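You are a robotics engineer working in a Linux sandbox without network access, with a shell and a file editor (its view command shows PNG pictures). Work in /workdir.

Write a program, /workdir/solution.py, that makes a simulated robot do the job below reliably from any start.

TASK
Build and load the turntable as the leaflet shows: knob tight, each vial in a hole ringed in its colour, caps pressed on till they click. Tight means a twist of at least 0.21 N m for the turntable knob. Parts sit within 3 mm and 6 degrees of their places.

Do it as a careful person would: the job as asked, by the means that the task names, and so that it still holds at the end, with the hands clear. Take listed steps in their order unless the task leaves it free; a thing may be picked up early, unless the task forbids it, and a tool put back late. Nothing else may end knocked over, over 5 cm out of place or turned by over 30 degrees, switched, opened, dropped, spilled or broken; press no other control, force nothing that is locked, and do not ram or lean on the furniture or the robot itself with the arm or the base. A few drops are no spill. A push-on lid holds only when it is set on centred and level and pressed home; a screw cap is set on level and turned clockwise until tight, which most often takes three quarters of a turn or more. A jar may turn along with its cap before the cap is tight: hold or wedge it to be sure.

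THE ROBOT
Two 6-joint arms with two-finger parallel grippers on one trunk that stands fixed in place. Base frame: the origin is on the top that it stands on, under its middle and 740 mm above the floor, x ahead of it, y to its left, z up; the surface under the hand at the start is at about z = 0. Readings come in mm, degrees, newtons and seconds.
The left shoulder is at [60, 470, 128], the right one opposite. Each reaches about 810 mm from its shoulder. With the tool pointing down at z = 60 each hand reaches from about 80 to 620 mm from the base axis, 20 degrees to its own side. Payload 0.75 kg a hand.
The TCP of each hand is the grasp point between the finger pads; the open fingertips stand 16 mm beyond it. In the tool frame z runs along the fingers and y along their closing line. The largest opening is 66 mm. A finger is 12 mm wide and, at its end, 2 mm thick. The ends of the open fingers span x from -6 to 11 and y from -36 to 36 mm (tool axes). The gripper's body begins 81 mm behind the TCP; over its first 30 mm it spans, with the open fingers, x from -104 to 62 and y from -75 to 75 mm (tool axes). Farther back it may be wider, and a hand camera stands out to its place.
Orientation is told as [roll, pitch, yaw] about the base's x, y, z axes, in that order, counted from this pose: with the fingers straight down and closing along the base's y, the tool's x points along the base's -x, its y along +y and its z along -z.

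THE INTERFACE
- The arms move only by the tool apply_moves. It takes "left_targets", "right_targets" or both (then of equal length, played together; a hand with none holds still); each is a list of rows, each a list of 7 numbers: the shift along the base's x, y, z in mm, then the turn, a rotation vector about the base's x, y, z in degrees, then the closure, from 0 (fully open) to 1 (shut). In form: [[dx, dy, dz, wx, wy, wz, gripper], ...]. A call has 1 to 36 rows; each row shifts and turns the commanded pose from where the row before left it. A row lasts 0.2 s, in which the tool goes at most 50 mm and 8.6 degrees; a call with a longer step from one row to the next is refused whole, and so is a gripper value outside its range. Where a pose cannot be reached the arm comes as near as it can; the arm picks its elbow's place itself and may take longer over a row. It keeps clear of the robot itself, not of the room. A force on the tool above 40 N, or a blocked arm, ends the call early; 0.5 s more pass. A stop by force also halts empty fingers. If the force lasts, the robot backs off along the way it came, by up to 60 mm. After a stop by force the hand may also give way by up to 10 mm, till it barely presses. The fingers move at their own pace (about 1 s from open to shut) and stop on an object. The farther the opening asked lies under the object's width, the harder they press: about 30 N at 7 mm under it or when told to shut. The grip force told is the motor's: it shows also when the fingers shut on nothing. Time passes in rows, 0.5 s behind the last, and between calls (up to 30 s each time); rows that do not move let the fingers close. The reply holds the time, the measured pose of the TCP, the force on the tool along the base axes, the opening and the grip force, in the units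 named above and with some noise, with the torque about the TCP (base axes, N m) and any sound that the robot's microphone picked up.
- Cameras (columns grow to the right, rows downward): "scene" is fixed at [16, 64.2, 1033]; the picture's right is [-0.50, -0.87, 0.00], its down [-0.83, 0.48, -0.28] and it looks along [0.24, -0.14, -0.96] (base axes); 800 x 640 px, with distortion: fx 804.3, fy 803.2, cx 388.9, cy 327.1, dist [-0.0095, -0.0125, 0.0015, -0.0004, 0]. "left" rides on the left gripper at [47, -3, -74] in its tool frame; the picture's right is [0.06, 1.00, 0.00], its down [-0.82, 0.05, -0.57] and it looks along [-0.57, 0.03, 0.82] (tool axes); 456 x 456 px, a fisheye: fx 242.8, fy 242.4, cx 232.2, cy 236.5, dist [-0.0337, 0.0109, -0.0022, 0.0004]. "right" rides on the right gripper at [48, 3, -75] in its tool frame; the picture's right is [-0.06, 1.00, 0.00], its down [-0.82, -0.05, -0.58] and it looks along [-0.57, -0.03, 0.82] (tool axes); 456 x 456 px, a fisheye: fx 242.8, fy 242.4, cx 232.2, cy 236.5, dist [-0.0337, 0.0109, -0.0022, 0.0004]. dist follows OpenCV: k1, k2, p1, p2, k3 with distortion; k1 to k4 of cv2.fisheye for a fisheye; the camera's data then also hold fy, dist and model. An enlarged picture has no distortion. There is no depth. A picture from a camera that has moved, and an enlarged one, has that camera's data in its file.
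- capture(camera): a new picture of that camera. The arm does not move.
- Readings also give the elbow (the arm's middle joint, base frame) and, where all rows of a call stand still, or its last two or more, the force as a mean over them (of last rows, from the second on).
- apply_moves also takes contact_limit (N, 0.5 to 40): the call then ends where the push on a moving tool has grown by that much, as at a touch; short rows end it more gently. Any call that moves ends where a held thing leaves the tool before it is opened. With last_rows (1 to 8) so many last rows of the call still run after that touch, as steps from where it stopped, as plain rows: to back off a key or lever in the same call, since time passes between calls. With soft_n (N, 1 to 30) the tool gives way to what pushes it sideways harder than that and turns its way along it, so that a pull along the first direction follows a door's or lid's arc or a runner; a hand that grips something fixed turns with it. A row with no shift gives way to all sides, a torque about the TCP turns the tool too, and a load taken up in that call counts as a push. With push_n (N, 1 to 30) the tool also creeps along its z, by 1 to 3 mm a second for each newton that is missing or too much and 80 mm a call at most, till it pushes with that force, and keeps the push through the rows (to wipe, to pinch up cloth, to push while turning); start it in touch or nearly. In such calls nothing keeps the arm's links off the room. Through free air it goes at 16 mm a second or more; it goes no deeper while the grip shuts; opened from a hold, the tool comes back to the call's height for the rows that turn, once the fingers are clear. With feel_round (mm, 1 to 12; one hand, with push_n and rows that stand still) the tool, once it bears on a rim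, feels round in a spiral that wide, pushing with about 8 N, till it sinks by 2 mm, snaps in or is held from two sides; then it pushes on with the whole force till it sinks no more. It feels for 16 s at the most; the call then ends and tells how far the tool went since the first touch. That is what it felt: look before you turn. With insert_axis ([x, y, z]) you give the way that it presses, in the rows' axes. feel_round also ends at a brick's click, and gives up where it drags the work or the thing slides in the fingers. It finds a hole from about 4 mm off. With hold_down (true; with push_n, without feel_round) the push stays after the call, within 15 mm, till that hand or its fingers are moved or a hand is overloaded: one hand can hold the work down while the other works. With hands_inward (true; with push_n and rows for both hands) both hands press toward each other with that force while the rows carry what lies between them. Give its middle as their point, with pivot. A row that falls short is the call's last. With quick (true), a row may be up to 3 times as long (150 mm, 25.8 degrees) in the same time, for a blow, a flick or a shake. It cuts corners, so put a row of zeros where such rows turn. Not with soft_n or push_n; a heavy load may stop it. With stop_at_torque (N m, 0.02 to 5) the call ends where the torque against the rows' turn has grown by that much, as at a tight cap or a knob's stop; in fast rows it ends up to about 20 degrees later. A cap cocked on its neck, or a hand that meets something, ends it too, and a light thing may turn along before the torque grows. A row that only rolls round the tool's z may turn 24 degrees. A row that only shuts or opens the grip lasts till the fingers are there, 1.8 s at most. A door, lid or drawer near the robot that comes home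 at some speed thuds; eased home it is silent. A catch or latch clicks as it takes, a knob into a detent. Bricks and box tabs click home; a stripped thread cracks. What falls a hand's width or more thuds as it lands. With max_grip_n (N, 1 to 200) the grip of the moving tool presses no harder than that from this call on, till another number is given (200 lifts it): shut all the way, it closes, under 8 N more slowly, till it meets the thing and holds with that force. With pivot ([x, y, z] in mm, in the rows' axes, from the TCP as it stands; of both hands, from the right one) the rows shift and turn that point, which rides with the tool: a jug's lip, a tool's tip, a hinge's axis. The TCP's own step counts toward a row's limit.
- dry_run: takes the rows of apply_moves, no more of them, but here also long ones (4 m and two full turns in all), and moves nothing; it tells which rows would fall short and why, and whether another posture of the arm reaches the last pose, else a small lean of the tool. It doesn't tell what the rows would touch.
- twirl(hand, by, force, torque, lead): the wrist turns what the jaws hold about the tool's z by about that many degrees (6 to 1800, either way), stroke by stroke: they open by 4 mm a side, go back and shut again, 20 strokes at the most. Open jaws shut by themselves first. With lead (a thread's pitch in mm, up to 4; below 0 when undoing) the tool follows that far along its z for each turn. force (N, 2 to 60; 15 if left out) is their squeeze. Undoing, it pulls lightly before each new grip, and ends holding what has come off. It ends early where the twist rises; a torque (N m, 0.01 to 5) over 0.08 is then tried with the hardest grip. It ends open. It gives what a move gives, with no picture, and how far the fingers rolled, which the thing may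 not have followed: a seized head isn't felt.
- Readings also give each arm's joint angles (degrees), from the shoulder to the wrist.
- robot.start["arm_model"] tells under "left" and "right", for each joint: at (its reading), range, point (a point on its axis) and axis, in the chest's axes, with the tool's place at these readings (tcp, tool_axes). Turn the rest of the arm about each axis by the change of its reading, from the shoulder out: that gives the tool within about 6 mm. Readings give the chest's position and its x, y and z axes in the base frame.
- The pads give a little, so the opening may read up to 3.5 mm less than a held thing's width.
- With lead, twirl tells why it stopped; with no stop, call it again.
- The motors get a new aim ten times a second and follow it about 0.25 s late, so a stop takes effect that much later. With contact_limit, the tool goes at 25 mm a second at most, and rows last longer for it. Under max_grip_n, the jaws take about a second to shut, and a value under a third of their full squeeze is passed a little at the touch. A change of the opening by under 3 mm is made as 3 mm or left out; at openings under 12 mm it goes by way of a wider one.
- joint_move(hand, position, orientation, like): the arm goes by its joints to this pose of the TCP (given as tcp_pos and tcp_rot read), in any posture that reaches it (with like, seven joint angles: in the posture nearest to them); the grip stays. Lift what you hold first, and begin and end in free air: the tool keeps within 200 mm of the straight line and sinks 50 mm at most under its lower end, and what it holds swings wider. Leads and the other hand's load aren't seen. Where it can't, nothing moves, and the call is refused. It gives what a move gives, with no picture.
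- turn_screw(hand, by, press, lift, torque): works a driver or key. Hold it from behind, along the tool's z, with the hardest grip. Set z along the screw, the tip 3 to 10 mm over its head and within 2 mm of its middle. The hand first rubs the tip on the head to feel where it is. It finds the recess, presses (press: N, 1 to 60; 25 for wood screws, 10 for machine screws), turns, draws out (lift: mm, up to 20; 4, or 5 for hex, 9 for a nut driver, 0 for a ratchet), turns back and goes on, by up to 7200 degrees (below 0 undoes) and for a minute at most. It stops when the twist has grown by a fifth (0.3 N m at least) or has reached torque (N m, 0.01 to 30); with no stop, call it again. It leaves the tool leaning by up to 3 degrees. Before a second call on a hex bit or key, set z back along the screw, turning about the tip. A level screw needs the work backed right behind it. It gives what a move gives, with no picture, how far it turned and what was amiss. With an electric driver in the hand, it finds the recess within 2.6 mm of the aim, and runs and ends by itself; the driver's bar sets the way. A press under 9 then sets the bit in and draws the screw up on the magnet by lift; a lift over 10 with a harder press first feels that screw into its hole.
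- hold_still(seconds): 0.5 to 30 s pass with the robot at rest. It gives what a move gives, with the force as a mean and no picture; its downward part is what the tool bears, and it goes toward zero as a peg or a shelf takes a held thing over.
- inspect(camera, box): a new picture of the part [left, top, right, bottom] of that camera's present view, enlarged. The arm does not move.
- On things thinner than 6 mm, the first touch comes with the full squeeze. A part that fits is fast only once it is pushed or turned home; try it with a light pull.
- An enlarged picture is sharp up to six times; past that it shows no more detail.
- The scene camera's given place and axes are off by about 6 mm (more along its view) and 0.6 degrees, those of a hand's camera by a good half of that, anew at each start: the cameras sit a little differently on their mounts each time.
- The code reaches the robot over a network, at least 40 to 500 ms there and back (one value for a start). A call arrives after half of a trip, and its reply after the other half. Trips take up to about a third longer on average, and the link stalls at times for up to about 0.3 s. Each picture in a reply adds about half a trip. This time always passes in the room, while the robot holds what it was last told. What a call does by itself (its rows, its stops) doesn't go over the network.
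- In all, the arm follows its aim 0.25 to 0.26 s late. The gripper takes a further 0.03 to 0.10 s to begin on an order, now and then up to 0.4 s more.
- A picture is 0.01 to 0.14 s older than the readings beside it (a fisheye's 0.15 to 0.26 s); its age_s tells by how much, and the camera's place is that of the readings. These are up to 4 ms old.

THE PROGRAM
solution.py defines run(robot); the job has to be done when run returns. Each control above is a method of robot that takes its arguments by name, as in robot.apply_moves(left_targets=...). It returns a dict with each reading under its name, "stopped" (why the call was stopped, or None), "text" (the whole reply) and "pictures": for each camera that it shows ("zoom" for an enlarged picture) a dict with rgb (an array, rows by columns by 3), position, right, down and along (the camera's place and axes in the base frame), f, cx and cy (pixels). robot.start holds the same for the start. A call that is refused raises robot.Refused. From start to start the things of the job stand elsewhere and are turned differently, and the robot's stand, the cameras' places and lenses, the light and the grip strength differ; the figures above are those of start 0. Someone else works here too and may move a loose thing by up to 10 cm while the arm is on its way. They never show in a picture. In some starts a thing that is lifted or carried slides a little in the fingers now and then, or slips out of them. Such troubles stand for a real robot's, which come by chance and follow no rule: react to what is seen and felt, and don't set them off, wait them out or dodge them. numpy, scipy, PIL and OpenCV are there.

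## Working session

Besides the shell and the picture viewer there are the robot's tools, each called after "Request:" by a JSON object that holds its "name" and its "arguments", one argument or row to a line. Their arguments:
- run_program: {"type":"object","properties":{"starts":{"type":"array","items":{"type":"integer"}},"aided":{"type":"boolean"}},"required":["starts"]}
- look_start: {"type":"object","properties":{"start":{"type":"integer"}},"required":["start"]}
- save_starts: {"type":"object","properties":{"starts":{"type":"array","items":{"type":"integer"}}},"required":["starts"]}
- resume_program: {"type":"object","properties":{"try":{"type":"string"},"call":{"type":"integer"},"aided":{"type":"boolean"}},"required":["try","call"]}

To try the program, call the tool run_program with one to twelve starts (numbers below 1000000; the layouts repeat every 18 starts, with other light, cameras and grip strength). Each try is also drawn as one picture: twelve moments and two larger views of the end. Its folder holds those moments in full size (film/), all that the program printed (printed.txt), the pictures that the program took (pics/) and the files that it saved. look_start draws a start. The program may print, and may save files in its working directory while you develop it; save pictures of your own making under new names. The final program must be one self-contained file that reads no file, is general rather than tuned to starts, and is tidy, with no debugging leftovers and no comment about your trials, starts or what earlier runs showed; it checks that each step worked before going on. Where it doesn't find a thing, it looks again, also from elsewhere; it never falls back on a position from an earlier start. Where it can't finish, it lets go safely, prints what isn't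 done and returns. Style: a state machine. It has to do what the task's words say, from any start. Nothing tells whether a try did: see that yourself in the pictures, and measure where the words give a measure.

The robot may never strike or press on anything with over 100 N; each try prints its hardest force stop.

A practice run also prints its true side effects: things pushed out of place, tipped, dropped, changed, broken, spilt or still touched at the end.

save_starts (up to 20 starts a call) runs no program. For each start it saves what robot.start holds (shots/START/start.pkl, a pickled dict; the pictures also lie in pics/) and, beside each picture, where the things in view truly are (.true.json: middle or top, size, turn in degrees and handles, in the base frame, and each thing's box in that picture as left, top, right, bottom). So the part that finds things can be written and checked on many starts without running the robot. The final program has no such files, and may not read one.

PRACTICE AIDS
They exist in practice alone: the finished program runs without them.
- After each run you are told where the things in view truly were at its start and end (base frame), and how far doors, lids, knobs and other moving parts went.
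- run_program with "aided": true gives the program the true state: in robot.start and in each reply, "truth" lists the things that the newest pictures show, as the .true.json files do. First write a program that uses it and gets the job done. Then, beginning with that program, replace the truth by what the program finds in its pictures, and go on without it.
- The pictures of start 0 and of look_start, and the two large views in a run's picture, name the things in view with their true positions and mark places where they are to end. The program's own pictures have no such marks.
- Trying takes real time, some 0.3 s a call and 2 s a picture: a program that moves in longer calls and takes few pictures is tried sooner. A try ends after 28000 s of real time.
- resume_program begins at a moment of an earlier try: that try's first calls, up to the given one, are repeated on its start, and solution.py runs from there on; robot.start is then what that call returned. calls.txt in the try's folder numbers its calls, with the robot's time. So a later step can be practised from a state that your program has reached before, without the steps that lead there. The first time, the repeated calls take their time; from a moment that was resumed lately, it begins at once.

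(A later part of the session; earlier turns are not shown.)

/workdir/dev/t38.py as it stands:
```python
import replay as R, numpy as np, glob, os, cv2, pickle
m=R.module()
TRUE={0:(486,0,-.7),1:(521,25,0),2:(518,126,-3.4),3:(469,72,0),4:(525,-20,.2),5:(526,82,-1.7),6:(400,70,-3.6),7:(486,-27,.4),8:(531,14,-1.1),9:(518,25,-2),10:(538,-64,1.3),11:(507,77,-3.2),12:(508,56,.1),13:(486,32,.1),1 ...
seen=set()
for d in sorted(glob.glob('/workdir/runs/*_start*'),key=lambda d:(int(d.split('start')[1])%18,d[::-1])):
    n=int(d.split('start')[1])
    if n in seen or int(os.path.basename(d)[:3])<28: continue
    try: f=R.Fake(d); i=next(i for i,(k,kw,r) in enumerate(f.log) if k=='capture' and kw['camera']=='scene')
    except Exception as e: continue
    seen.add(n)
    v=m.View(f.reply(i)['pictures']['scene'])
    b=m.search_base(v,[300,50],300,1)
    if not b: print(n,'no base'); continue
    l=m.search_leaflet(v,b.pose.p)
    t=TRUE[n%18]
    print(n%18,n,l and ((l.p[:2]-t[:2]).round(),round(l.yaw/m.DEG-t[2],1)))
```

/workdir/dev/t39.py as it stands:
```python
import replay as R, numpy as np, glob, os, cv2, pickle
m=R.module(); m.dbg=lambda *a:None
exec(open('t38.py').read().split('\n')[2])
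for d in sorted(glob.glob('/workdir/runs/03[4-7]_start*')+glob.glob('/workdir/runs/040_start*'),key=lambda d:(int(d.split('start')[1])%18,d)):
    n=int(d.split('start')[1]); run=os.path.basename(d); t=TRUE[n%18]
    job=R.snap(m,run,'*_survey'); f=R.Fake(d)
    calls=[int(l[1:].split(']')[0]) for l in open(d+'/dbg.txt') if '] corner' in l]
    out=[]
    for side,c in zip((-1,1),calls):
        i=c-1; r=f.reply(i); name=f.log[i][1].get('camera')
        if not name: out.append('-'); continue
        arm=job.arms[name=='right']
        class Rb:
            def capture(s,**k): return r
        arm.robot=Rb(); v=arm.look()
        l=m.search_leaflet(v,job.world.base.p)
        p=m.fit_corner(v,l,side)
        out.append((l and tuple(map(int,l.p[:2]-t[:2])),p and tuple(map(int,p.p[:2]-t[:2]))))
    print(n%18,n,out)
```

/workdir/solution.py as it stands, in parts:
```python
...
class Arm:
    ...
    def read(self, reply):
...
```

```bash
cd /workdir; cat src/c_chain.py src/d_arm.py
```

```text
# ---------------------------------------------------------------- the arms' geometry

JOINTS = [0, 1, 3, 4, 5, 6]             # the readings that belong to real joints


def turn_between(axis, source, target):
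    """The angle about an axis that takes one vector round to another."""
    return np.arctan2(axis @ np.cross(source, target), source @ target - (axis @ source) * (axis @ target))


class Chain:
    """The nominal kinematics of one arm, which has a spherical wrist."""

    def __init__(self, start, side):
        model = start['arm_model'][side]
        chest = Pose(start['chest position'], nearest_rotation(np.transpose(start['chest axes'])))
        self.at = np.radians(model['at'])[JOINTS]
        self.low, self.high = np.radians(model['range'])[JOINTS].T
        self.points = chest(model['point'])[JOINTS]
        axes = np.array(model['axis'])[JOINTS] @ chest.R.T
        self.axes = axes / norm(axes)[:, None]
        self.home = chest @ Pose(model['tcp'], nearest_rotation(np.transpose(model['tool_axes'])))
        self.shoulder = self.points[1]
        self.clockwise = np.sign(self.axes[5] @ self.home.R[:, 2])      # the last joint's sense, seen from behind

    def links(self, q):
        """The tool's pose, and each joint's axis and a point on it."""
        moved, axes, points = Pose(), [], []
        for axis, point, angle in zip(self.axes, self.points, q - self.at):
            axes.append(moved.R @ axis)
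            points.append(moved(point))
            turn = rot(axis * angle)
            moved = moved @ Pose(point - turn @ point, turn)
        return moved @ self.home, np.array(axes), np.array(points)

    def pose(self, q):
        return self.links(q)[0]

    def jacobian(self, q, point):
        _, axes, points = self.links(q)
        return np.hstack([np.cross(axes, point - points), axes]).T

    def joints(self, pose):
        """The joint angles for a tool pose, elbow up; they may lie outside the joints' ranges."""
        axes, moved = self.axes, pose @ self.home.inv
        upper, fore = self.points[2] - self.shoulder, self.points[4] - self.points[2]
        wrist = moved(self.points[4]) - self.shoulder
        change = np.zeros(6)
        change[0] = turn_between(axes[0], upper + fore, wrist)
        bend = (wrist @ wrist - upper @ upper - fore @ fore) / (2 * norm(upper) * norm(fore))
        change[2] = np.arccos(np.clip(bend, -1, 1)) - turn_between(axes[2], upper, fore)
        turned, elbow = rot(axes[0] * change[0]), rot(axes[2] * change[2])
        change[1] = turn_between(axes[1], upper + elbow @ fore, turned.T @ wrist)
        rest = (turned @ rot(axes[1] * change[1]) @ elbow).T @ moved.R
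        roll = rest @ axes[5]
        change[4] = np.arccos(np.clip(axes[3] @ roll, -1, 1)) - turn_between(axes[4], axes[3], axes[5])
        pitched = rot(axes[4] * change[4])
        change[3] = turn_between(axes[3], pitched @ axes[5], roll)
        change[5] = turn_between(axes[5], axes[4], (rot(axes[3] * change[3]) @ pitched).T @ rest @ axes[4])
        return wrap(self.at + change)
# ---------------------------------------------------------------- moving and looking

# How far each joint's aim lies beyond its reading once it has moved backward or forward;
# for the shoulder this changes with the arm's outreach (per mm).
LAG = np.radians([[-.08, .26, -.85, -.15, -.17, -.15], [.08, .30, -.1, .2, .17, .17]])
SHOULDER_LAG = np.radians([-.0043, -.0014])
STRAIGHT_ARM = 596.0                    # longest distance asked for from shoulder to wrist
OUT_OF_REACH = 'out of reach'


class Arm:
    """One arm.  Poses are true ones: the joint readings corrected by the calibration."""

    def __init__(self, robot, side):
        self.robot, self.side = robot, side
        self.chain = Chain(robot.start, side)
        self.offsets = np.zeros(6)
        self.lag = LAG.mean(0)
        self.closure, self.clicked = 0.0, False
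        self.read(robot.start)
        self.told_mount = self.mount = self.tool.inv @ View(robot.start['pictures'][side]).told

    def read(self, reply):
        def value(name):
            return np.array(reply[f'{self.side}_{name}'], float)
        axes = Rotation.from_euler('xyz', value('tcp_rot'), degrees=True).as_matrix() @ DOWN
        self.reading = Pose(value('tcp_pos'), axes)
        self.q = self.chain.joints(self.reading)
        self.force, self.torque = value('contact_force'), value('wrist_torque')
        self.gap, self.squeeze = float(value('finger_gap')), float(value('grasp_force'))
        self.stopped = reply['stopped'] or OUT_OF_REACH * (OUT_OF_REACH in reply['text'])
        self.heard = str(reply.get('heard', ''))
        self.clicked |= bool(re.search('click|snap', self.heard))

    @property
    def tool(self):
        return self.pose(self.q)

    def pose(self, q):
        return self.chain.pose(q + self.offsets)

    def joints(self, tool):
        return self.chain.joints(tool) - self.offsets

    def cramp(self, tool):
        """How badly the arm is folded up, or the hand near its shoulder; 0 for not at all."""
        lack = 135 + 90 * norm(tool.R[:2, 2]) - norm((tool.p - self.chain.shoulder)[:2])
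        return (max(0, self.joints(tool)[2] / DEG - 149) / 4) ** 2 + (max(0, lack) / 10) ** 2

    def reaches(self, tool, margin=3 * DEG):
        wrist = (tool @ self.chain.home.inv)(self.chain.points[4])
        if norm(wrist - self.chain.shoulder) > STRAIGHT_ARM:
            return False
        q = self.joints(tool)
        return bool((q > self.chain.low + margin).all() and (q < self.chain.high - margin).all() and q[4] > 12 * DEG)

    def heading(self, point):
        """The direction from the shoulder to a point."""
        return np.arctan2(*(point - self.chain.shoulder)[1::-1])

    def view(self, picture):
        camera = self.tool @ self.mount
        view = View(picture)
        view.camera = Pose(camera.p, camera.R @ (self.reading @ self.told_mount).R.T @ view.told.R)
        view.hide_fingers(self.tool, self.gap)
        return view

    def look(self):
        return self.view(self.robot.capture(camera=self.side)['pictures'][self.side])

    def zoom(self, wide, point, size):
        """An enlarged view of `size` mm round a point; `wide` is a full view from this pose."""
        half = np.clip(size / 2 * wide.scale(point), 38, 150)
        middle = np.clip(wide.pixel(point), half, wide.size - half)
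        box = [int(v) for v in np.r_[middle - half, middle + half]]
        view = self.view(self.robot.inspect(camera=self.side, box=box)['pictures']['zoom'])
        view.balance(wide.gain)
        return view

    def lags(self, q):
        lags = LAG.copy()
        lags[:, 1] += SHOULDER_LAG * norm((self.chain.pose(q)([0, 0, -150]) - self.chain.shoulder)[:2])
        return lags

    def rows(self, path, stride):
        """Rows that lead through the joint angles of a path in spite of friction, and the lag after them."""
        q, lag, rows = self.q, self.lag, []
        for target in path:
            start = q + lag
            lag = np.where(np.abs(target - q) > .02 * DEG, np.choose(target > q, self.lags(target)), lag)
            q, count = target, 1
            while True:
                poses = [self.chain.pose(a) for a in np.linspace(start, q + lag, count + 1)]
                steps = np.array([np.r_[b.p - a.p, rot_vector(b.R @ a.R.T) / DEG] for a, b in zip(poses, poses[1:])])
                excess = max(norm(steps[:, :3]).max() / stride, norm(steps[:, 3:]).max() / 8.4)
                if excess <= 1 and norm(q + lag - start) < 30 * DEG * count:
                    break
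                count = max(count + 1, int(count * excess))
            rows += [[*map(float, step), self.closure] for step in steps]
        return rows, lag

    def play(self, rows, **options):
        """Play rows: the number of those that were begun."""
        for first in range(0, len(rows), 36):
            self.read(self.robot.apply_moves(**{self.side + '_targets': rows[first:first + 36]}, **options))
            if self.stopped:
                row = re.search(r'row (\d+)', self.stopped)
                return first + (int(row[1]) if row else 1)
        return len(rows)

    def rest(self, count):
        return [[0.0] * 6 + [self.closure]] * count

    def follow(self, path, stride=45.0, rest=3, **options):
        """Move through a list of joint angles.  False if the move was stopped."""
        aim = self.chain.pose(self.q + self.lag)
        rows, self.lag = self.rows(path, stride)
        played = rows[:self.play(rows + self.rest(rest), **options)]
        if "on the row's line" in self.stopped:
            for row in np.array(played):
                aim = Pose(aim.p + row[:3], rot(row[3:6] * DEG) @ aim.R)
            way = row[:3] / (norm(row[:3]) + 1e-9)
            aim = aim.shifted(way * (way @ (self.reading.p - aim.p)))
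            self.lag = np.clip(self.chain.joints(aim) - self.q, -2 * DEG, 2 * DEG)
        elif self.stopped:
            self.lag = np.zeros(6)
        return not self.stopped

    def line(self, target, start=None):
        """The joint angles along a straight line to a tool pose."""
        start = start or self.tool
        turn = rot_vector(target.R @ start.R.T)
        shares = np.linspace(0, 1, 2 + int(norm(target.p - start.p) / 20))[1:]
        return [self.joints(Pose(start.p + s * (target.p - start.p), rot(s * turn) @ start.R)) for s in shares]

    def relax(self, weight=0.0):
        """Aim the joints at the middle of their play, so that the arm does not creep; the shoulder `weight` lower."""
        lag = self.lags(self.q).mean(0) + [0, weight, 0, 0, 0, 0]
        a, b = self.chain.pose(self.q + self.lag), self.chain.pose(self.q + lag)
        self.play([[*map(float, np.r_[b.p - a.p, rot_vector(b.R @ a.R.T) / DEG]), self.closure]])
        self.lag = lag

    def roll(self, angle, step=8 * DEG, **options):
        """Turn the last joint to an angle; a larger one is clockwise as seen from behind the hand."""
        angle *= self.chain.clockwise
        angles = np.linspace(self.q[5], angle, 2 + int(abs(angle - self.q[5]) / step))[1:]
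        return self.follow([np.r_[self.q[:5], a] for a in angles], rest=1, **options)

    def press(self, push, rows, touching=False, **options):
        """Play rows while pushing down.  Once in touch, aim against the way the arm bends, lest the hand wander."""
        bend = self.chain.jacobian(self.q, self.reading([0, 0, TIP]))[:3, 1:5]
        axis = bend @ bend[2] if touching else UP
        self.play(rows, push_n=push, insert_axis=(-axis / norm(axis)).tolist(), **options)
        self.lag = np.zeros(6) if self.stopped else self.lags(self.q).mean(0) + [0, DEG, 0, 0, 0, 0]

    def grip(self, gap, **options):
        self.closure = float(np.clip(1 - gap / FULL_GAP, 0, 1))
        self.play(self.rest(1), **options)


# ---------------------------------------------------------------- calibration

@dataclass
class Sighting:
    arm: Arm
    q: np.ndarray
    disc: str
    seen: Pose              # the disc in the camera's frame
    weight: np.ndarray      # turns the error of its pose into units of the expected error


class Calibration:
    """Finds the arms' joint offsets and camera mounts from views of the two level discs."""

    DOUBT = np.r_[np.radians([.5, .5, .5, 2.5, 2.5, 2.5]), 3.5, 3.5, 3.5, np.radians([.3, .3, .3])]
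    NOISE = np.r_[.3, .3, .4, np.radians([.15, .15, .15])]

    def __init__(self, arms):
        self.arms, self.sightings, self.discs = arms, [], {}
        self.values = np.zeros((len(arms), 12))

    def add(self, arm, view, disc, fit):
        depth = np.r_[fit.pose.p - view.camera.p, 0, 0, 0] * (.006 if disc == 'base' else .002)
        covariance = 4 * np.linalg.inv(fit.firmness + 1e-6 * np.eye(6)) + np.diag(self.NOISE ** 2) + np.outer(depth, depth)
        weight = np.linalg.inv(np.linalg.cholesky(covariance))
        self.sightings.append(Sighting(arm, arm.q, disc, view.camera.inv @ fit.pose, weight))

    def count(self, arm):
        return sum(s.arm is arm for s in self.sightings)

    def mount(self, arm, values):
        return Pose(arm.told_mount.p + values[6:9], rot(values[9:]) @ arm.told_mount.R)

    def solve(self, moves):
        """Fit, given the sightings before which their disc was moved: cost, values, disc poses."""
        values, places, keys = self.values.copy(), {}, []
        for index, sighting in enumerate(self.sightings):
            keys.append((sighting.disc, sum(m <= index for m in moves if self.sightings[m].disc == sighting.disc)))
        order = sorted(set(keys))
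        for _ in range(4):
            jacobian = [np.eye(values.size, values.size + 3 * len(order)) / np.tile(self.DOUBT, len(values))[:, None]]
            errors = [(values / self.DOUBT).ravel()]
            for sighting, key in zip(self.sightings, keys):
                arm, which = sighting.arm, self.arms.index(sighting.arm)
                q = sighting.q + values[which, :6]
                tool = arm.chain.pose(q)
                camera = tool @ self.mount(arm, values[which])
                disc = camera @ sighting.seen
                place = places.setdefault(key, disc.levelled(0))
                block = np.zeros((6, jacobian[0].shape[1]))
                block[:, 12 * which:12 * which + 12] = np.hstack([
                    arm.chain.jacobian(q, disc.p), np.vstack([tool.R, 0 * EYE]),
                    np.vstack([np.cross(tool.R.T, disc.p - camera.p).T, tool.R])])
                block[[0, 1, 5], values.size + 3 * order.index(key) + np.arange(3)] = -1
                jacobian.append(sighting.weight @ block)
                errors.append(sighting.weight @ np.r_[disc.p - place.p, rot_vector(disc.R @ place.R.T)])
            jacobian, errors = np.vstack(jacobian), np.concatenate(errors)
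            step = np.linalg.lstsq(jacobian, -errors, rcond=None)[0]
            values += step[:values.size].reshape(values.shape)
            for key, (x, y, turn) in zip(order, step[values.size:].reshape(-1, 3)):
                places[key] = Pose(places[key].p + [x, y, 0], rot_z(turn) @ places[key].R)
        return errors @ errors, values, {key[0]: places[key] for key in order}

    def update(self):
        """Apply the best fit; where it is poor, allow that a disc was moved between two views."""
        moves, best = [], self.solve([])
        while best[0] > 50 + 8 * len(self.sightings) and len(moves) < min(4, len(self.sightings) - 1):
            trials = {m: self.solve(moves + [m]) for m in range(1, len(self.sightings)) if m not in moves}
            moves.append(min(trials, key=lambda m: trials[m][0]))
            best = trials[moves[-1]]
        self.cost, self.values, self.discs = best
        for arm, values in zip(self.arms, self.values):
            arm.offsets, arm.mount = values[:6], self.mount(arm, values)
```

```bash
cd /workdir; cat src/h_skills.py
```

```text
# ---------------------------------------------------------------- taking and putting

# Height above the table at which the foot of a part first meets what guides it.
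ENTRY = dict(spacer=PIN_TOP, plate=SPINDLE_TOP, knob=SPINDLE_TOP, cap=BASE_TOP + 45,
             **dict.fromkeys(VIALS, PLATE_SEAT + PLATE_THICK))
ABOVE_ALL = 90.0                        # a part carried this high passes over the loaded turntable
TOUCH = 11.0                            # N; a push that has grown by this much is a contact


@dataclass
class Held:
    arm: Arm
    kind: str
    pose: Pose          # of the spot that is to be under the part, in the tool frame
    width: float        # between the fingers
    posture: int        # in which it is to be put down
    spin: int = 0       # how it is to stand turned in its place
    refusals: int = 0   # spots on the table where it could not be stood

    @property
    def place(self):
        return self.arm.tool @ self.pose


class Hands(Cell):
    """What the hands do with the parts."""

    watcher = None      # the arm that last had a view of the whole turntable

    def shape(self, kind):
        return plate_shape(self.world.colours) if kind == 'plate' else SHAPES[kind]

    def locate(self, arm, part):
        """The exact pose of a loose part near where it was last seen, or None."""
        view = arm.look()
        self.note(view)
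        if part.kind == 'plate':
            spread = [9, 9, 9, 5, 5, 3] if part.propped else [9, 9, 1.5, .5, .5, 3]
            fit = fit_shape(view, self.shape('plate'), part.pose, spread, 5)
            dbg('locate plate', fit.pose.p - part.pose.p, fit.share, fit.count)
            return fit.pose if fit.share > .7 else None
        poses = [pose for pose, _ in search_parts(view, part.kind) if norm(pose.p - part.pose.p) < 16]
        if poses and part.posture == UPRIGHT and part.kind != 'knob':       # a knob looks much the same upside down
            close = arm.zoom(view, poses[0]([0, 0, HEIGHT[part.kind] / 2]), 70)
            fit = fit_shape(close, SHAPES[part.kind], poses[0], [3, 3, .8, .3, .3, .01], 1.5)
            dbg('locate', part.kind, fit.pose.p - poses[0].p, fit.share, fit.count)
            if fit.share > .68:
                return Pose(fit.pose.p)
        seen = self.examine(arm, view, part.kind, part.middle)
        if seen is None:
            return None
        if part.kind == 'spacer' and seen.pose.R[:, 0] @ part.pose.R[:, 0] < 0:
            seen.pose = seen.pose @ spun(12)
        if seen.posture != part.posture or abs(wrap(seen.pose.yaw - part.pose.yaw)) > 20 * DEG:
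            part.pose, part.likeness, part.posture = seen.pose, seen.likeness, seen.posture
            raise Trouble(f'the {part.kind} lies otherwise than it seemed to')
        return seen.pose

    def approach(self, arm, tool):
        """Move gently along a line.  A stop may come from the joints' friction; only one that repeats is a touch."""
        for _ in range(4):
            before = arm.tool.p
            if arm.follow(arm.line(tool), stride=6, rest=5, contact_limit=TOUCH):
                return True
            dbg('touch', arm.tool.p - tool.p, arm.force)
            if norm(arm.tool.p - before) < 1 and norm(arm.tool.p - tool.p) > 3:
                break
        return norm(arm.tool.p - tool.p) < 3

    def settle(self, arm, tool, tolerance):
        """Bring the finger pads to a tool pose; False if something is in the way."""
        for attempt in range(6):
            if not self.approach(arm, tool):
                return False
            error = arm.tool([0, 0, 10]) - tool([0, 0, 10])
            dbg('settle', error)
            if norm(error * [1, 1, .6]) < tolerance + .15 * attempt:
                break
        return True

    def holds(self, arm, width):
        return -5 < arm.gap - width < 2.5

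    def take(self, plan, part):
        world, arm, kind = self.world, plan.arm, part.kind
        arm.closure = 0.0
        self.travel(arm, (part.pose @ plan.hand).raised(HOVER))
        pose = self.locate(arm, part)
        if pose is None:
            world.lose(part)
            raise Trouble(f'the {kind} is not where it was')
        part.pose = pose if part.propped else pose.levelled(part.pose.p[2])
        tool = pose @ plan.hand
        if np.isinf(plan.rate(world, pose, world.posts_round(part), HOVER - 15)):
            raise Trouble(f'no room for the hand at the {kind}')
        arm.closure = 1 - (plan.width + plan.play) / FULL_GAP
        arm.follow([arm.joints(tool.raised(HOVER - 12))])
        if not (self.approach(arm, tool.raised(5)) and self.settle(arm, tool, 1.1)):
            raise Trouble(f'the hand did not get down to the {kind}')
        arm.grip(0)
        dbg('gripped', arm.gap, arm.squeeze)
        if not self.holds(arm, plan.width):
            if arm.gap < 5:
                world.lose(part)
                world.phantoms.append(part)
            raise Trouble(f'the fingers missed the {kind}')
        hold = plan.hand.inv @ plan.after
        if part.posture == UPRIGHT:
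            hold = arm.tool.inv @ pose
            hold = Pose(hold.p, swing(hold.R[:, 2], hold.R[:, 2] * [1, 0, 1] / norm(hold.R[::2, 2])) @ hold.R)
            hold.p[1] -= hold([0, 0, GRIP_HEIGHT[kind]])[1]
        self.held = Held(arm, kind, hold, plan.width, plan.posture)
        world.parts.remove(part)
        arm.follow(arm.line(arm.tool.raised(HOVER)), stride=20, rest=4)
        self.check_hold()

    def check_hold(self):
        if not self.holds(self.held.arm, self.held.width):
            raise Trouble(f'the {self.held.kind} slipped out of the fingers')

    def measure_hold(self, wide):
        """Bring the held part's pose in the hand up to date, as it may have slid."""
        held, arm = self.held, self.held.arm
        guess = held.place
        view = wide if held.kind == 'plate' else arm.zoom(wide, guess([0, 0, HEIGHT[held.kind] / 2]), 60)
        across = arm.tool.R[:, 1]
        axes = np.c_[np.cross(across, guess.R[:, 2]), across, guess.R[:, 2]]
        fit = fit_shape(view, self.shape(held.kind), guess, [2, .7, 2, 1, 5, 2 if held.kind == 'plate' else .01], 2.5, axes)
        dbg('hold', (fit.pose.p - guess.p) @ axes, rot_vector(fit.pose.R @ guess.R.T) @ axes / DEG, fit.share, fit.count)
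        if fit.share > .5:
            held.pose = arm.tool.inv @ fit.pose

    def track(self, view, reach):
        """Bring the turntable's pose up to date, from the base's rim or the mounted plate; False if it is not there."""
        world, view = self.world, self.mask(view)
        lift = Pose(UP * PLATE_SEAT * world.has('plate'))
        shape = plate_shape(world.colours, mounted=True) if world.has('plate') else base_shape
        guess = world.base if reach < 3 else world.base.levelled(0)
        fit = fit_shape(view, shape, guess @ lift, [6, 6, 1.2, .35, .35, 3], reach)
        dbg('turntable', (fit.pose @ lift.inv).p - world.base.p, rot_vector(fit.pose.R @ world.base.R.T) / DEG, fit.share, fit.count)
        if fit.share < (.6 if fit.count > 50 else .75) or fit.count < 30:
            return False
        world.base = fit.pose @ lift.inv
        return True

    def overview(self, arm, axes):
        """Look at the whole turntable, with the hand turned about as it will be for the work; find it anew if need be."""
        world = self.world
        lean = np.arcsin(axes[:, 2] @ np.cross(axes[:, 1], UP))
        roll = wrap(np.arctan2(-axes[0, 1], axes[1, 1]) - arm.heading(world.base.p))
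        top = PLATE_SEAT if world.has('plate') else BASE_TOP
        for distance, turn in ((125, 0), (125, 0), (220, 0), (125, 1), (260, -1), (125, -1)):
            view = self.look_at(arm, flat(world.base.p, top), distance, roll=roll + turn, lean=lean)
            if view is None:
                continue
            if distance < 200 and self.track(view, 5):
                self.watcher = arm
                return
            if world.has('plate'):
                fit, _ = search_plate(view, world.base.p, 160, 1, PLATE_SEAT, world.colours) or (None, None)
            else:
                fit = search_base(view, world.base.p, 160, 1)
            dbg('search turntable', fit and fit.pose.p)
            if fit:
                world.base = fit.pose.levelled(0)
        raise Trouble('the turntable is not to be seen')

    def base_is_under(self, view):
        """Whether the dark base shows through the holes of the held plate where it should, and only there."""
        place = self.held.place
        points = place(np.vstack([hole_place(index) + polar(r, around(12)) for index in range(8) for r in (3, 7)]))
        pixels = view.pixel(points[view.shows(points)])
        radius = norm((view.ground(pixels, BASE_TOP) - self.world.base.p)[:, :2])
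        dark = view.sample(pixels).max(1) < .55 * view.level
        inside, outside = dark[(radius > 45) & (radius < 76)], dark[radius > 95]
        dbg('under', inside.sum(), len(inside), outside.sum(), len(outside))
        return (~inside).sum() <= .3 * len(inside) and outside.sum() <= .3 * len(outside)

    def land(self, arm, hold, goal, tolerance):
        """Bring a pose in the tool frame down through a goal.  The shoulder alone does that, as joints stick."""
        ideal = arm.joints(goal @ hold.inv)
        sink = np.eye(6)[1] / -arm.chain.jacobian(ideal, goal.p)[2, 1]
        for attempt in range(10):
            q, height = arm.q, arm.tool(hold.p)[2] - goal.p[2]
            for _ in range(2):
                q = q + sink * ((arm.pose(q) @ hold).p[2] - goal.p[2])
            landing = arm.pose(q) @ hold
            miss, turn = (goal.p - landing.p)[:2], norm(rot_vector(goal.R @ landing.R.T))
            dbg('align', miss, turn / DEG, height)
            if norm(miss) < tolerance + .06 * attempt and turn < 1.3 * DEG and height < 7:
                break
            if turn > 1.3 * DEG or norm(miss) > 3 or height < 1:
                target = ideal - 8 * sink
            else:
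                target = arm.q + sink * (height - 4.5) * (height >= 7)
                wrist = arm.chain.jacobian(q, landing.p)[:2, 3:5]
                step = np.linalg.solve(wrist, miss)
                target[3:5] += np.where(norm(wrist.T) * np.abs(step) > .22, step, 0)
            arm.follow([target], rest=5)
        arm.follow([q + 3 * sink], stride=3, contact_limit=TOUCH + 3)

    def spin_costs(self, goal, slot=None):
        """The cost of putting the held part down, for each turn of the goal; for a fallen one, with the next grasp."""
        world, held, posts = self.world, self.held, self.world.posts(slot)
        costs = spins(world, held.arm, goal, held.pose.inv, held.width + LOOSE, posts, LEAVE)
        if slot and slot.kind == 'plate':
            costs[1:] = np.inf
        if held.posture != UPRIGHT and np.isfinite(costs.min()):
            costs += np.min([spins(world, held.arm, goal, hand, 2 * RADIUS[held.kind] + OPEN, posts, HOVER)
                             for hand in turning_grasps(held.kind, held.posture)], axis=0)
        return costs

    def entry(self, slot):
        """The pose in which the held part begins to be guided into its place."""
        return (self.world.seat(slot) @ spun(self.held.spin)).raised(ENTRY[slot.kind] - slot.place[2])

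    def carry(self, pose):
        """Carry the held part to a pose: the view from there."""
        arm = self.held.arm
        self.travel(arm, within_reach(arm, pose @ self.held.pose.inv))
        self.check_hold()
        return arm.look()

    def bring(self, slot):
        """Carry the held part to above all that stands on the turntable, and see that this is still there."""
        held = self.held
        for overviews in range(3):
            costs = self.spin_costs(self.world.seat(slot), slot)
            if np.isinf(costs.min()):
                raise Trouble(f'the hand cannot bring the {slot.name} to its place')
            held.spin = costs.argmin()
            view = self.carry(self.entry(slot).raised(ABOVE_ALL - ENTRY[slot.kind]))
            if self.base_is_under(view) if slot.kind == 'plate' else self.track(view, 5) or overviews == 2:
                return
            if slot.kind == 'plate':
                raise Trouble('the base is not under the plate')
            self.overview(held.arm, held.arm.tool.R)

    def offer(self, slot):
        """Hold the part just over its place, and measure both."""
        view = self.carry(self.entry(slot).raised(15))
        self.measure_hold(view)
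        if slot.kind != 'plate' and not any(self.track(view, reach) for reach in (2, 6)):
            self.bring(slot)
            self.carry(self.entry(slot).raised(15))

    def foot(self, slot):
        """Where the held part stands, counted from its place."""
        return self.world.seat(slot).inv(self.held.place.p)

    def set_down(self, slot, push):
        """Lower the held part into its place until it bears on something: where its foot is then."""
        arm = self.held.arm
        self.land(arm, self.held.pose, self.entry(slot), .4)
        dbg('entry', self.foot(slot), arm.stopped, arm.force)
        self.check_hold()
        return self.bear(slot, push, 1.6 + (ENTRY[slot.kind] - slot.place[2]) / 15)

    def bear(self, slot, push, seconds, **options):
        arm = self.held.arm
        arm.press(push, arm.rest(round(5 * seconds)), **options)
        dbg('bear', push, self.foot(slot), arm.stopped, arm.force, arm.heard)
        self.check_hold()
        return self.foot(slot)

    def stand(self, spot):
        """Put the held part down on the table."""
        held, arm = self.held, self.held.arm
        view = self.carry(spot.raised(30))
        if held.posture == UPRIGHT:
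            self.measure_hold(view)
        self.approach(arm, spot.raised(4) @ held.pose.inv)
        arm.press(4, arm.rest(8))
        self.check_hold()
        place = held.place
        dbg('stood', place.p - spot.p, place.tilt / DEG)
        if place.p[2] > 5 and held.refusals < 2:
            held.refusals += 1
            self.world.fixed.append([*spot.p[:2], 15, place.p[2]])
            raise Trouble(f'something is in the way of the {held.kind}')
        self.let_go()
        self.world.parts.append(Part(held.kind, place.levelled(0), CERTAIN, held.posture))

    def rise(self, arm, height=HOVER):
        arm.follow(arm.line(within_reach(arm, arm.tool.raised(height))), stride=15, rest=4)

    def let_go(self, height=HOVER):
        held, self.held = self.held, None
        held.arm.grip(held.width + LOOSE)
        self.rise(held.arm, height)

    def seen_in_place(self, arm, slot):
        """The pose of a part at its place, a little too high though it may be; None if it is not there."""
        wide = arm.look()
        self.track(wide, 2.9)
        above, spread = (4, [.3, .3, 5]) if slot.kind == 'knob' else (1, [1.5, 1.5, 1.5])
        guess = self.world.seat(slot).raised(above)
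        close = arm.zoom(wide, guess([0, 0, 10]), 60)
        fit = fit_shape(close, SHAPES[slot.kind], guess, spread + [.3, .3, .01], 3.5)
        dbg('in place', self.world.seat(slot).inv(fit.pose.p), fit.share, fit.count)
        return fit.pose if fit.share > .5 else None
```

```bash
cd /workdir/dev; sed -i 's/arm.robot=Rb(); v=arm.look()/arm.robot=Rb(); arm.read(f.log[i-1][2]); v=arm.look()/' t39.py; python3 t39.py
```

```text
0 18 [((-7, 4), (0, 2)), ((-7, -3), (0, -2))]
0 36 [((-5, 1), (0, 2)), ((-5, 4), (0, -3))]
1 19 [((-6, -1), (0, 1)), ((-8, 2), (0, -1))]
1 37 [((-10, -2), (0, 2)), ((-7, 4), (0, 0))]
2 20 [((-9, 2), (3, 1)), ((-6, 1), (0, -2))]
2 38 [((-5, -1), (2, 3)), ((-8, 4), (-1, -2))]
3 21 [((-7, -3), (0, 1)), ((-5, 6), (1, 0))]
3 39 [((-9, 0), (-1, 2)), ((-7, 2), (0, -1))]
4 22 [((-10, -1), (0, 2)), ((-7, 6), (0, -2))]
4 40 [((-4, 0), (2, 3)), ((-8, 6), (-1, -1))]
5 23 [((-4, -3), (2, 0)), ((-7, 2), (-2, -2))]
5 41 [((-7, 3), (2, 0)), ((-9, 3), (0, -1))]
6 24 [((-7, -2), (0, 2)), ((-3, 4), (2, 0))]
6 42 [((-6, -4), (0, 2)), ((-5, 1), (0, -1))]
7 25 [((-7, 1), (1, 2)), ((-8, 2), (-2, -2))]
7 43 [((-4, 2), (3, 2)), ((-8, -2), (-1, -1))]
8 26 [((-5, 4), (2, 2)), ((-7, 2), (-1, -2))]
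8 44 [((-7, 9), (0, 1)), ((-7, 1), (0, -3))]
9 27 [((-6, 1), (1, 3)), ((-8, 3), (-2, -2))]
9 45 [((-6, 2), (0, 3)), ((-6, 2), (0, -3))]
10 28 [((-7, -2), (0, 1)), ((-7, 2), (1, -2))]
10 46 [((-6, -2), (0, 1)), ((-7, 5), (0, -2))]
11 11 [((-10, -8), (-1, 1)), ((-8, 1), (0, -2))]
11 29 [((-11, -4), (-2, 1)), ((-8, 3), (0, -2))]
11 47 [((-7, -3), (0, 0)), ((-5, -1), (1, -1))]
12 30 [((-11, -1), (-1, 1)), ((-7, 2), (0, -1))]
12 48 [((-8, -2), (0, 0)), ((-6, 2), (0, -2))]
13 31 [((-9, 0), (0, 3)), ((-7, 3), (0, -2))]
13 49 [((-7, -1), (1, 2)), ((-5, 0), (1, -2))]
14 32 [((-8, 2), (0, 5)), ((-8, 6), (0, 3))]
14 50 [((-50, -110), None), ((-6, -2), None)]
15 33 [((-8, 0), (0, 2)), ((-7, 6), (0, -1))]
15 51 [((-7, -5), (0, 2)), ((-7, 9), (0, 0))]
16 34 [((-7, 6), (-1, 2)), ((-6, 5), (0, -2))]
16 52 [((-4, 2), (1, 2)), ((-7, 1), (0, -2))]
17 35 [((-6, 0), (0, 1)), ((-6, 0), (2, -1))]
17 53 [((-8, 1), (-1, 2)), ((-7, 2), (0, -2))]
```

```bash
cd /workdir; python3 dev/build.py && python3 -m pyflakes solution.py | head; python3 -c "import ast;ast.parse(open('solution.py').read())"; cat dev/build.py
```

```text
 built
import glob,sys
src=''.join(open(f).read().rstrip('\n')+'\n\n\n' for f in sorted(glob.glob('/workdir/src/[a-y]_*.py')))
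if len(sys.argv)>1 and sys.argv[1]=='final':
    import re
    src=''.join(l for l in src.splitlines(True) if not l.lstrip().startswith('dbg('))
    open('/workdir/solution.py','w').write(src.rstrip('\n')+'\n')
else:
    open('/workdir/solution.py','w').write(src+''.join(open(f).read() for f in sys.argv[1:])+open('/workdir/dev/harness.py').read())
compile(open('/workdir/solution.py').read(),'solution.py','exec')
import subprocess; print(subprocess.run('python3 -m pyflakes /workdir/solution.py 2>&1 | grep -v "No module" | head',shell=True,capture_output=True,text=True).stdout,'built')
python3.13: No module named pyflakes
```

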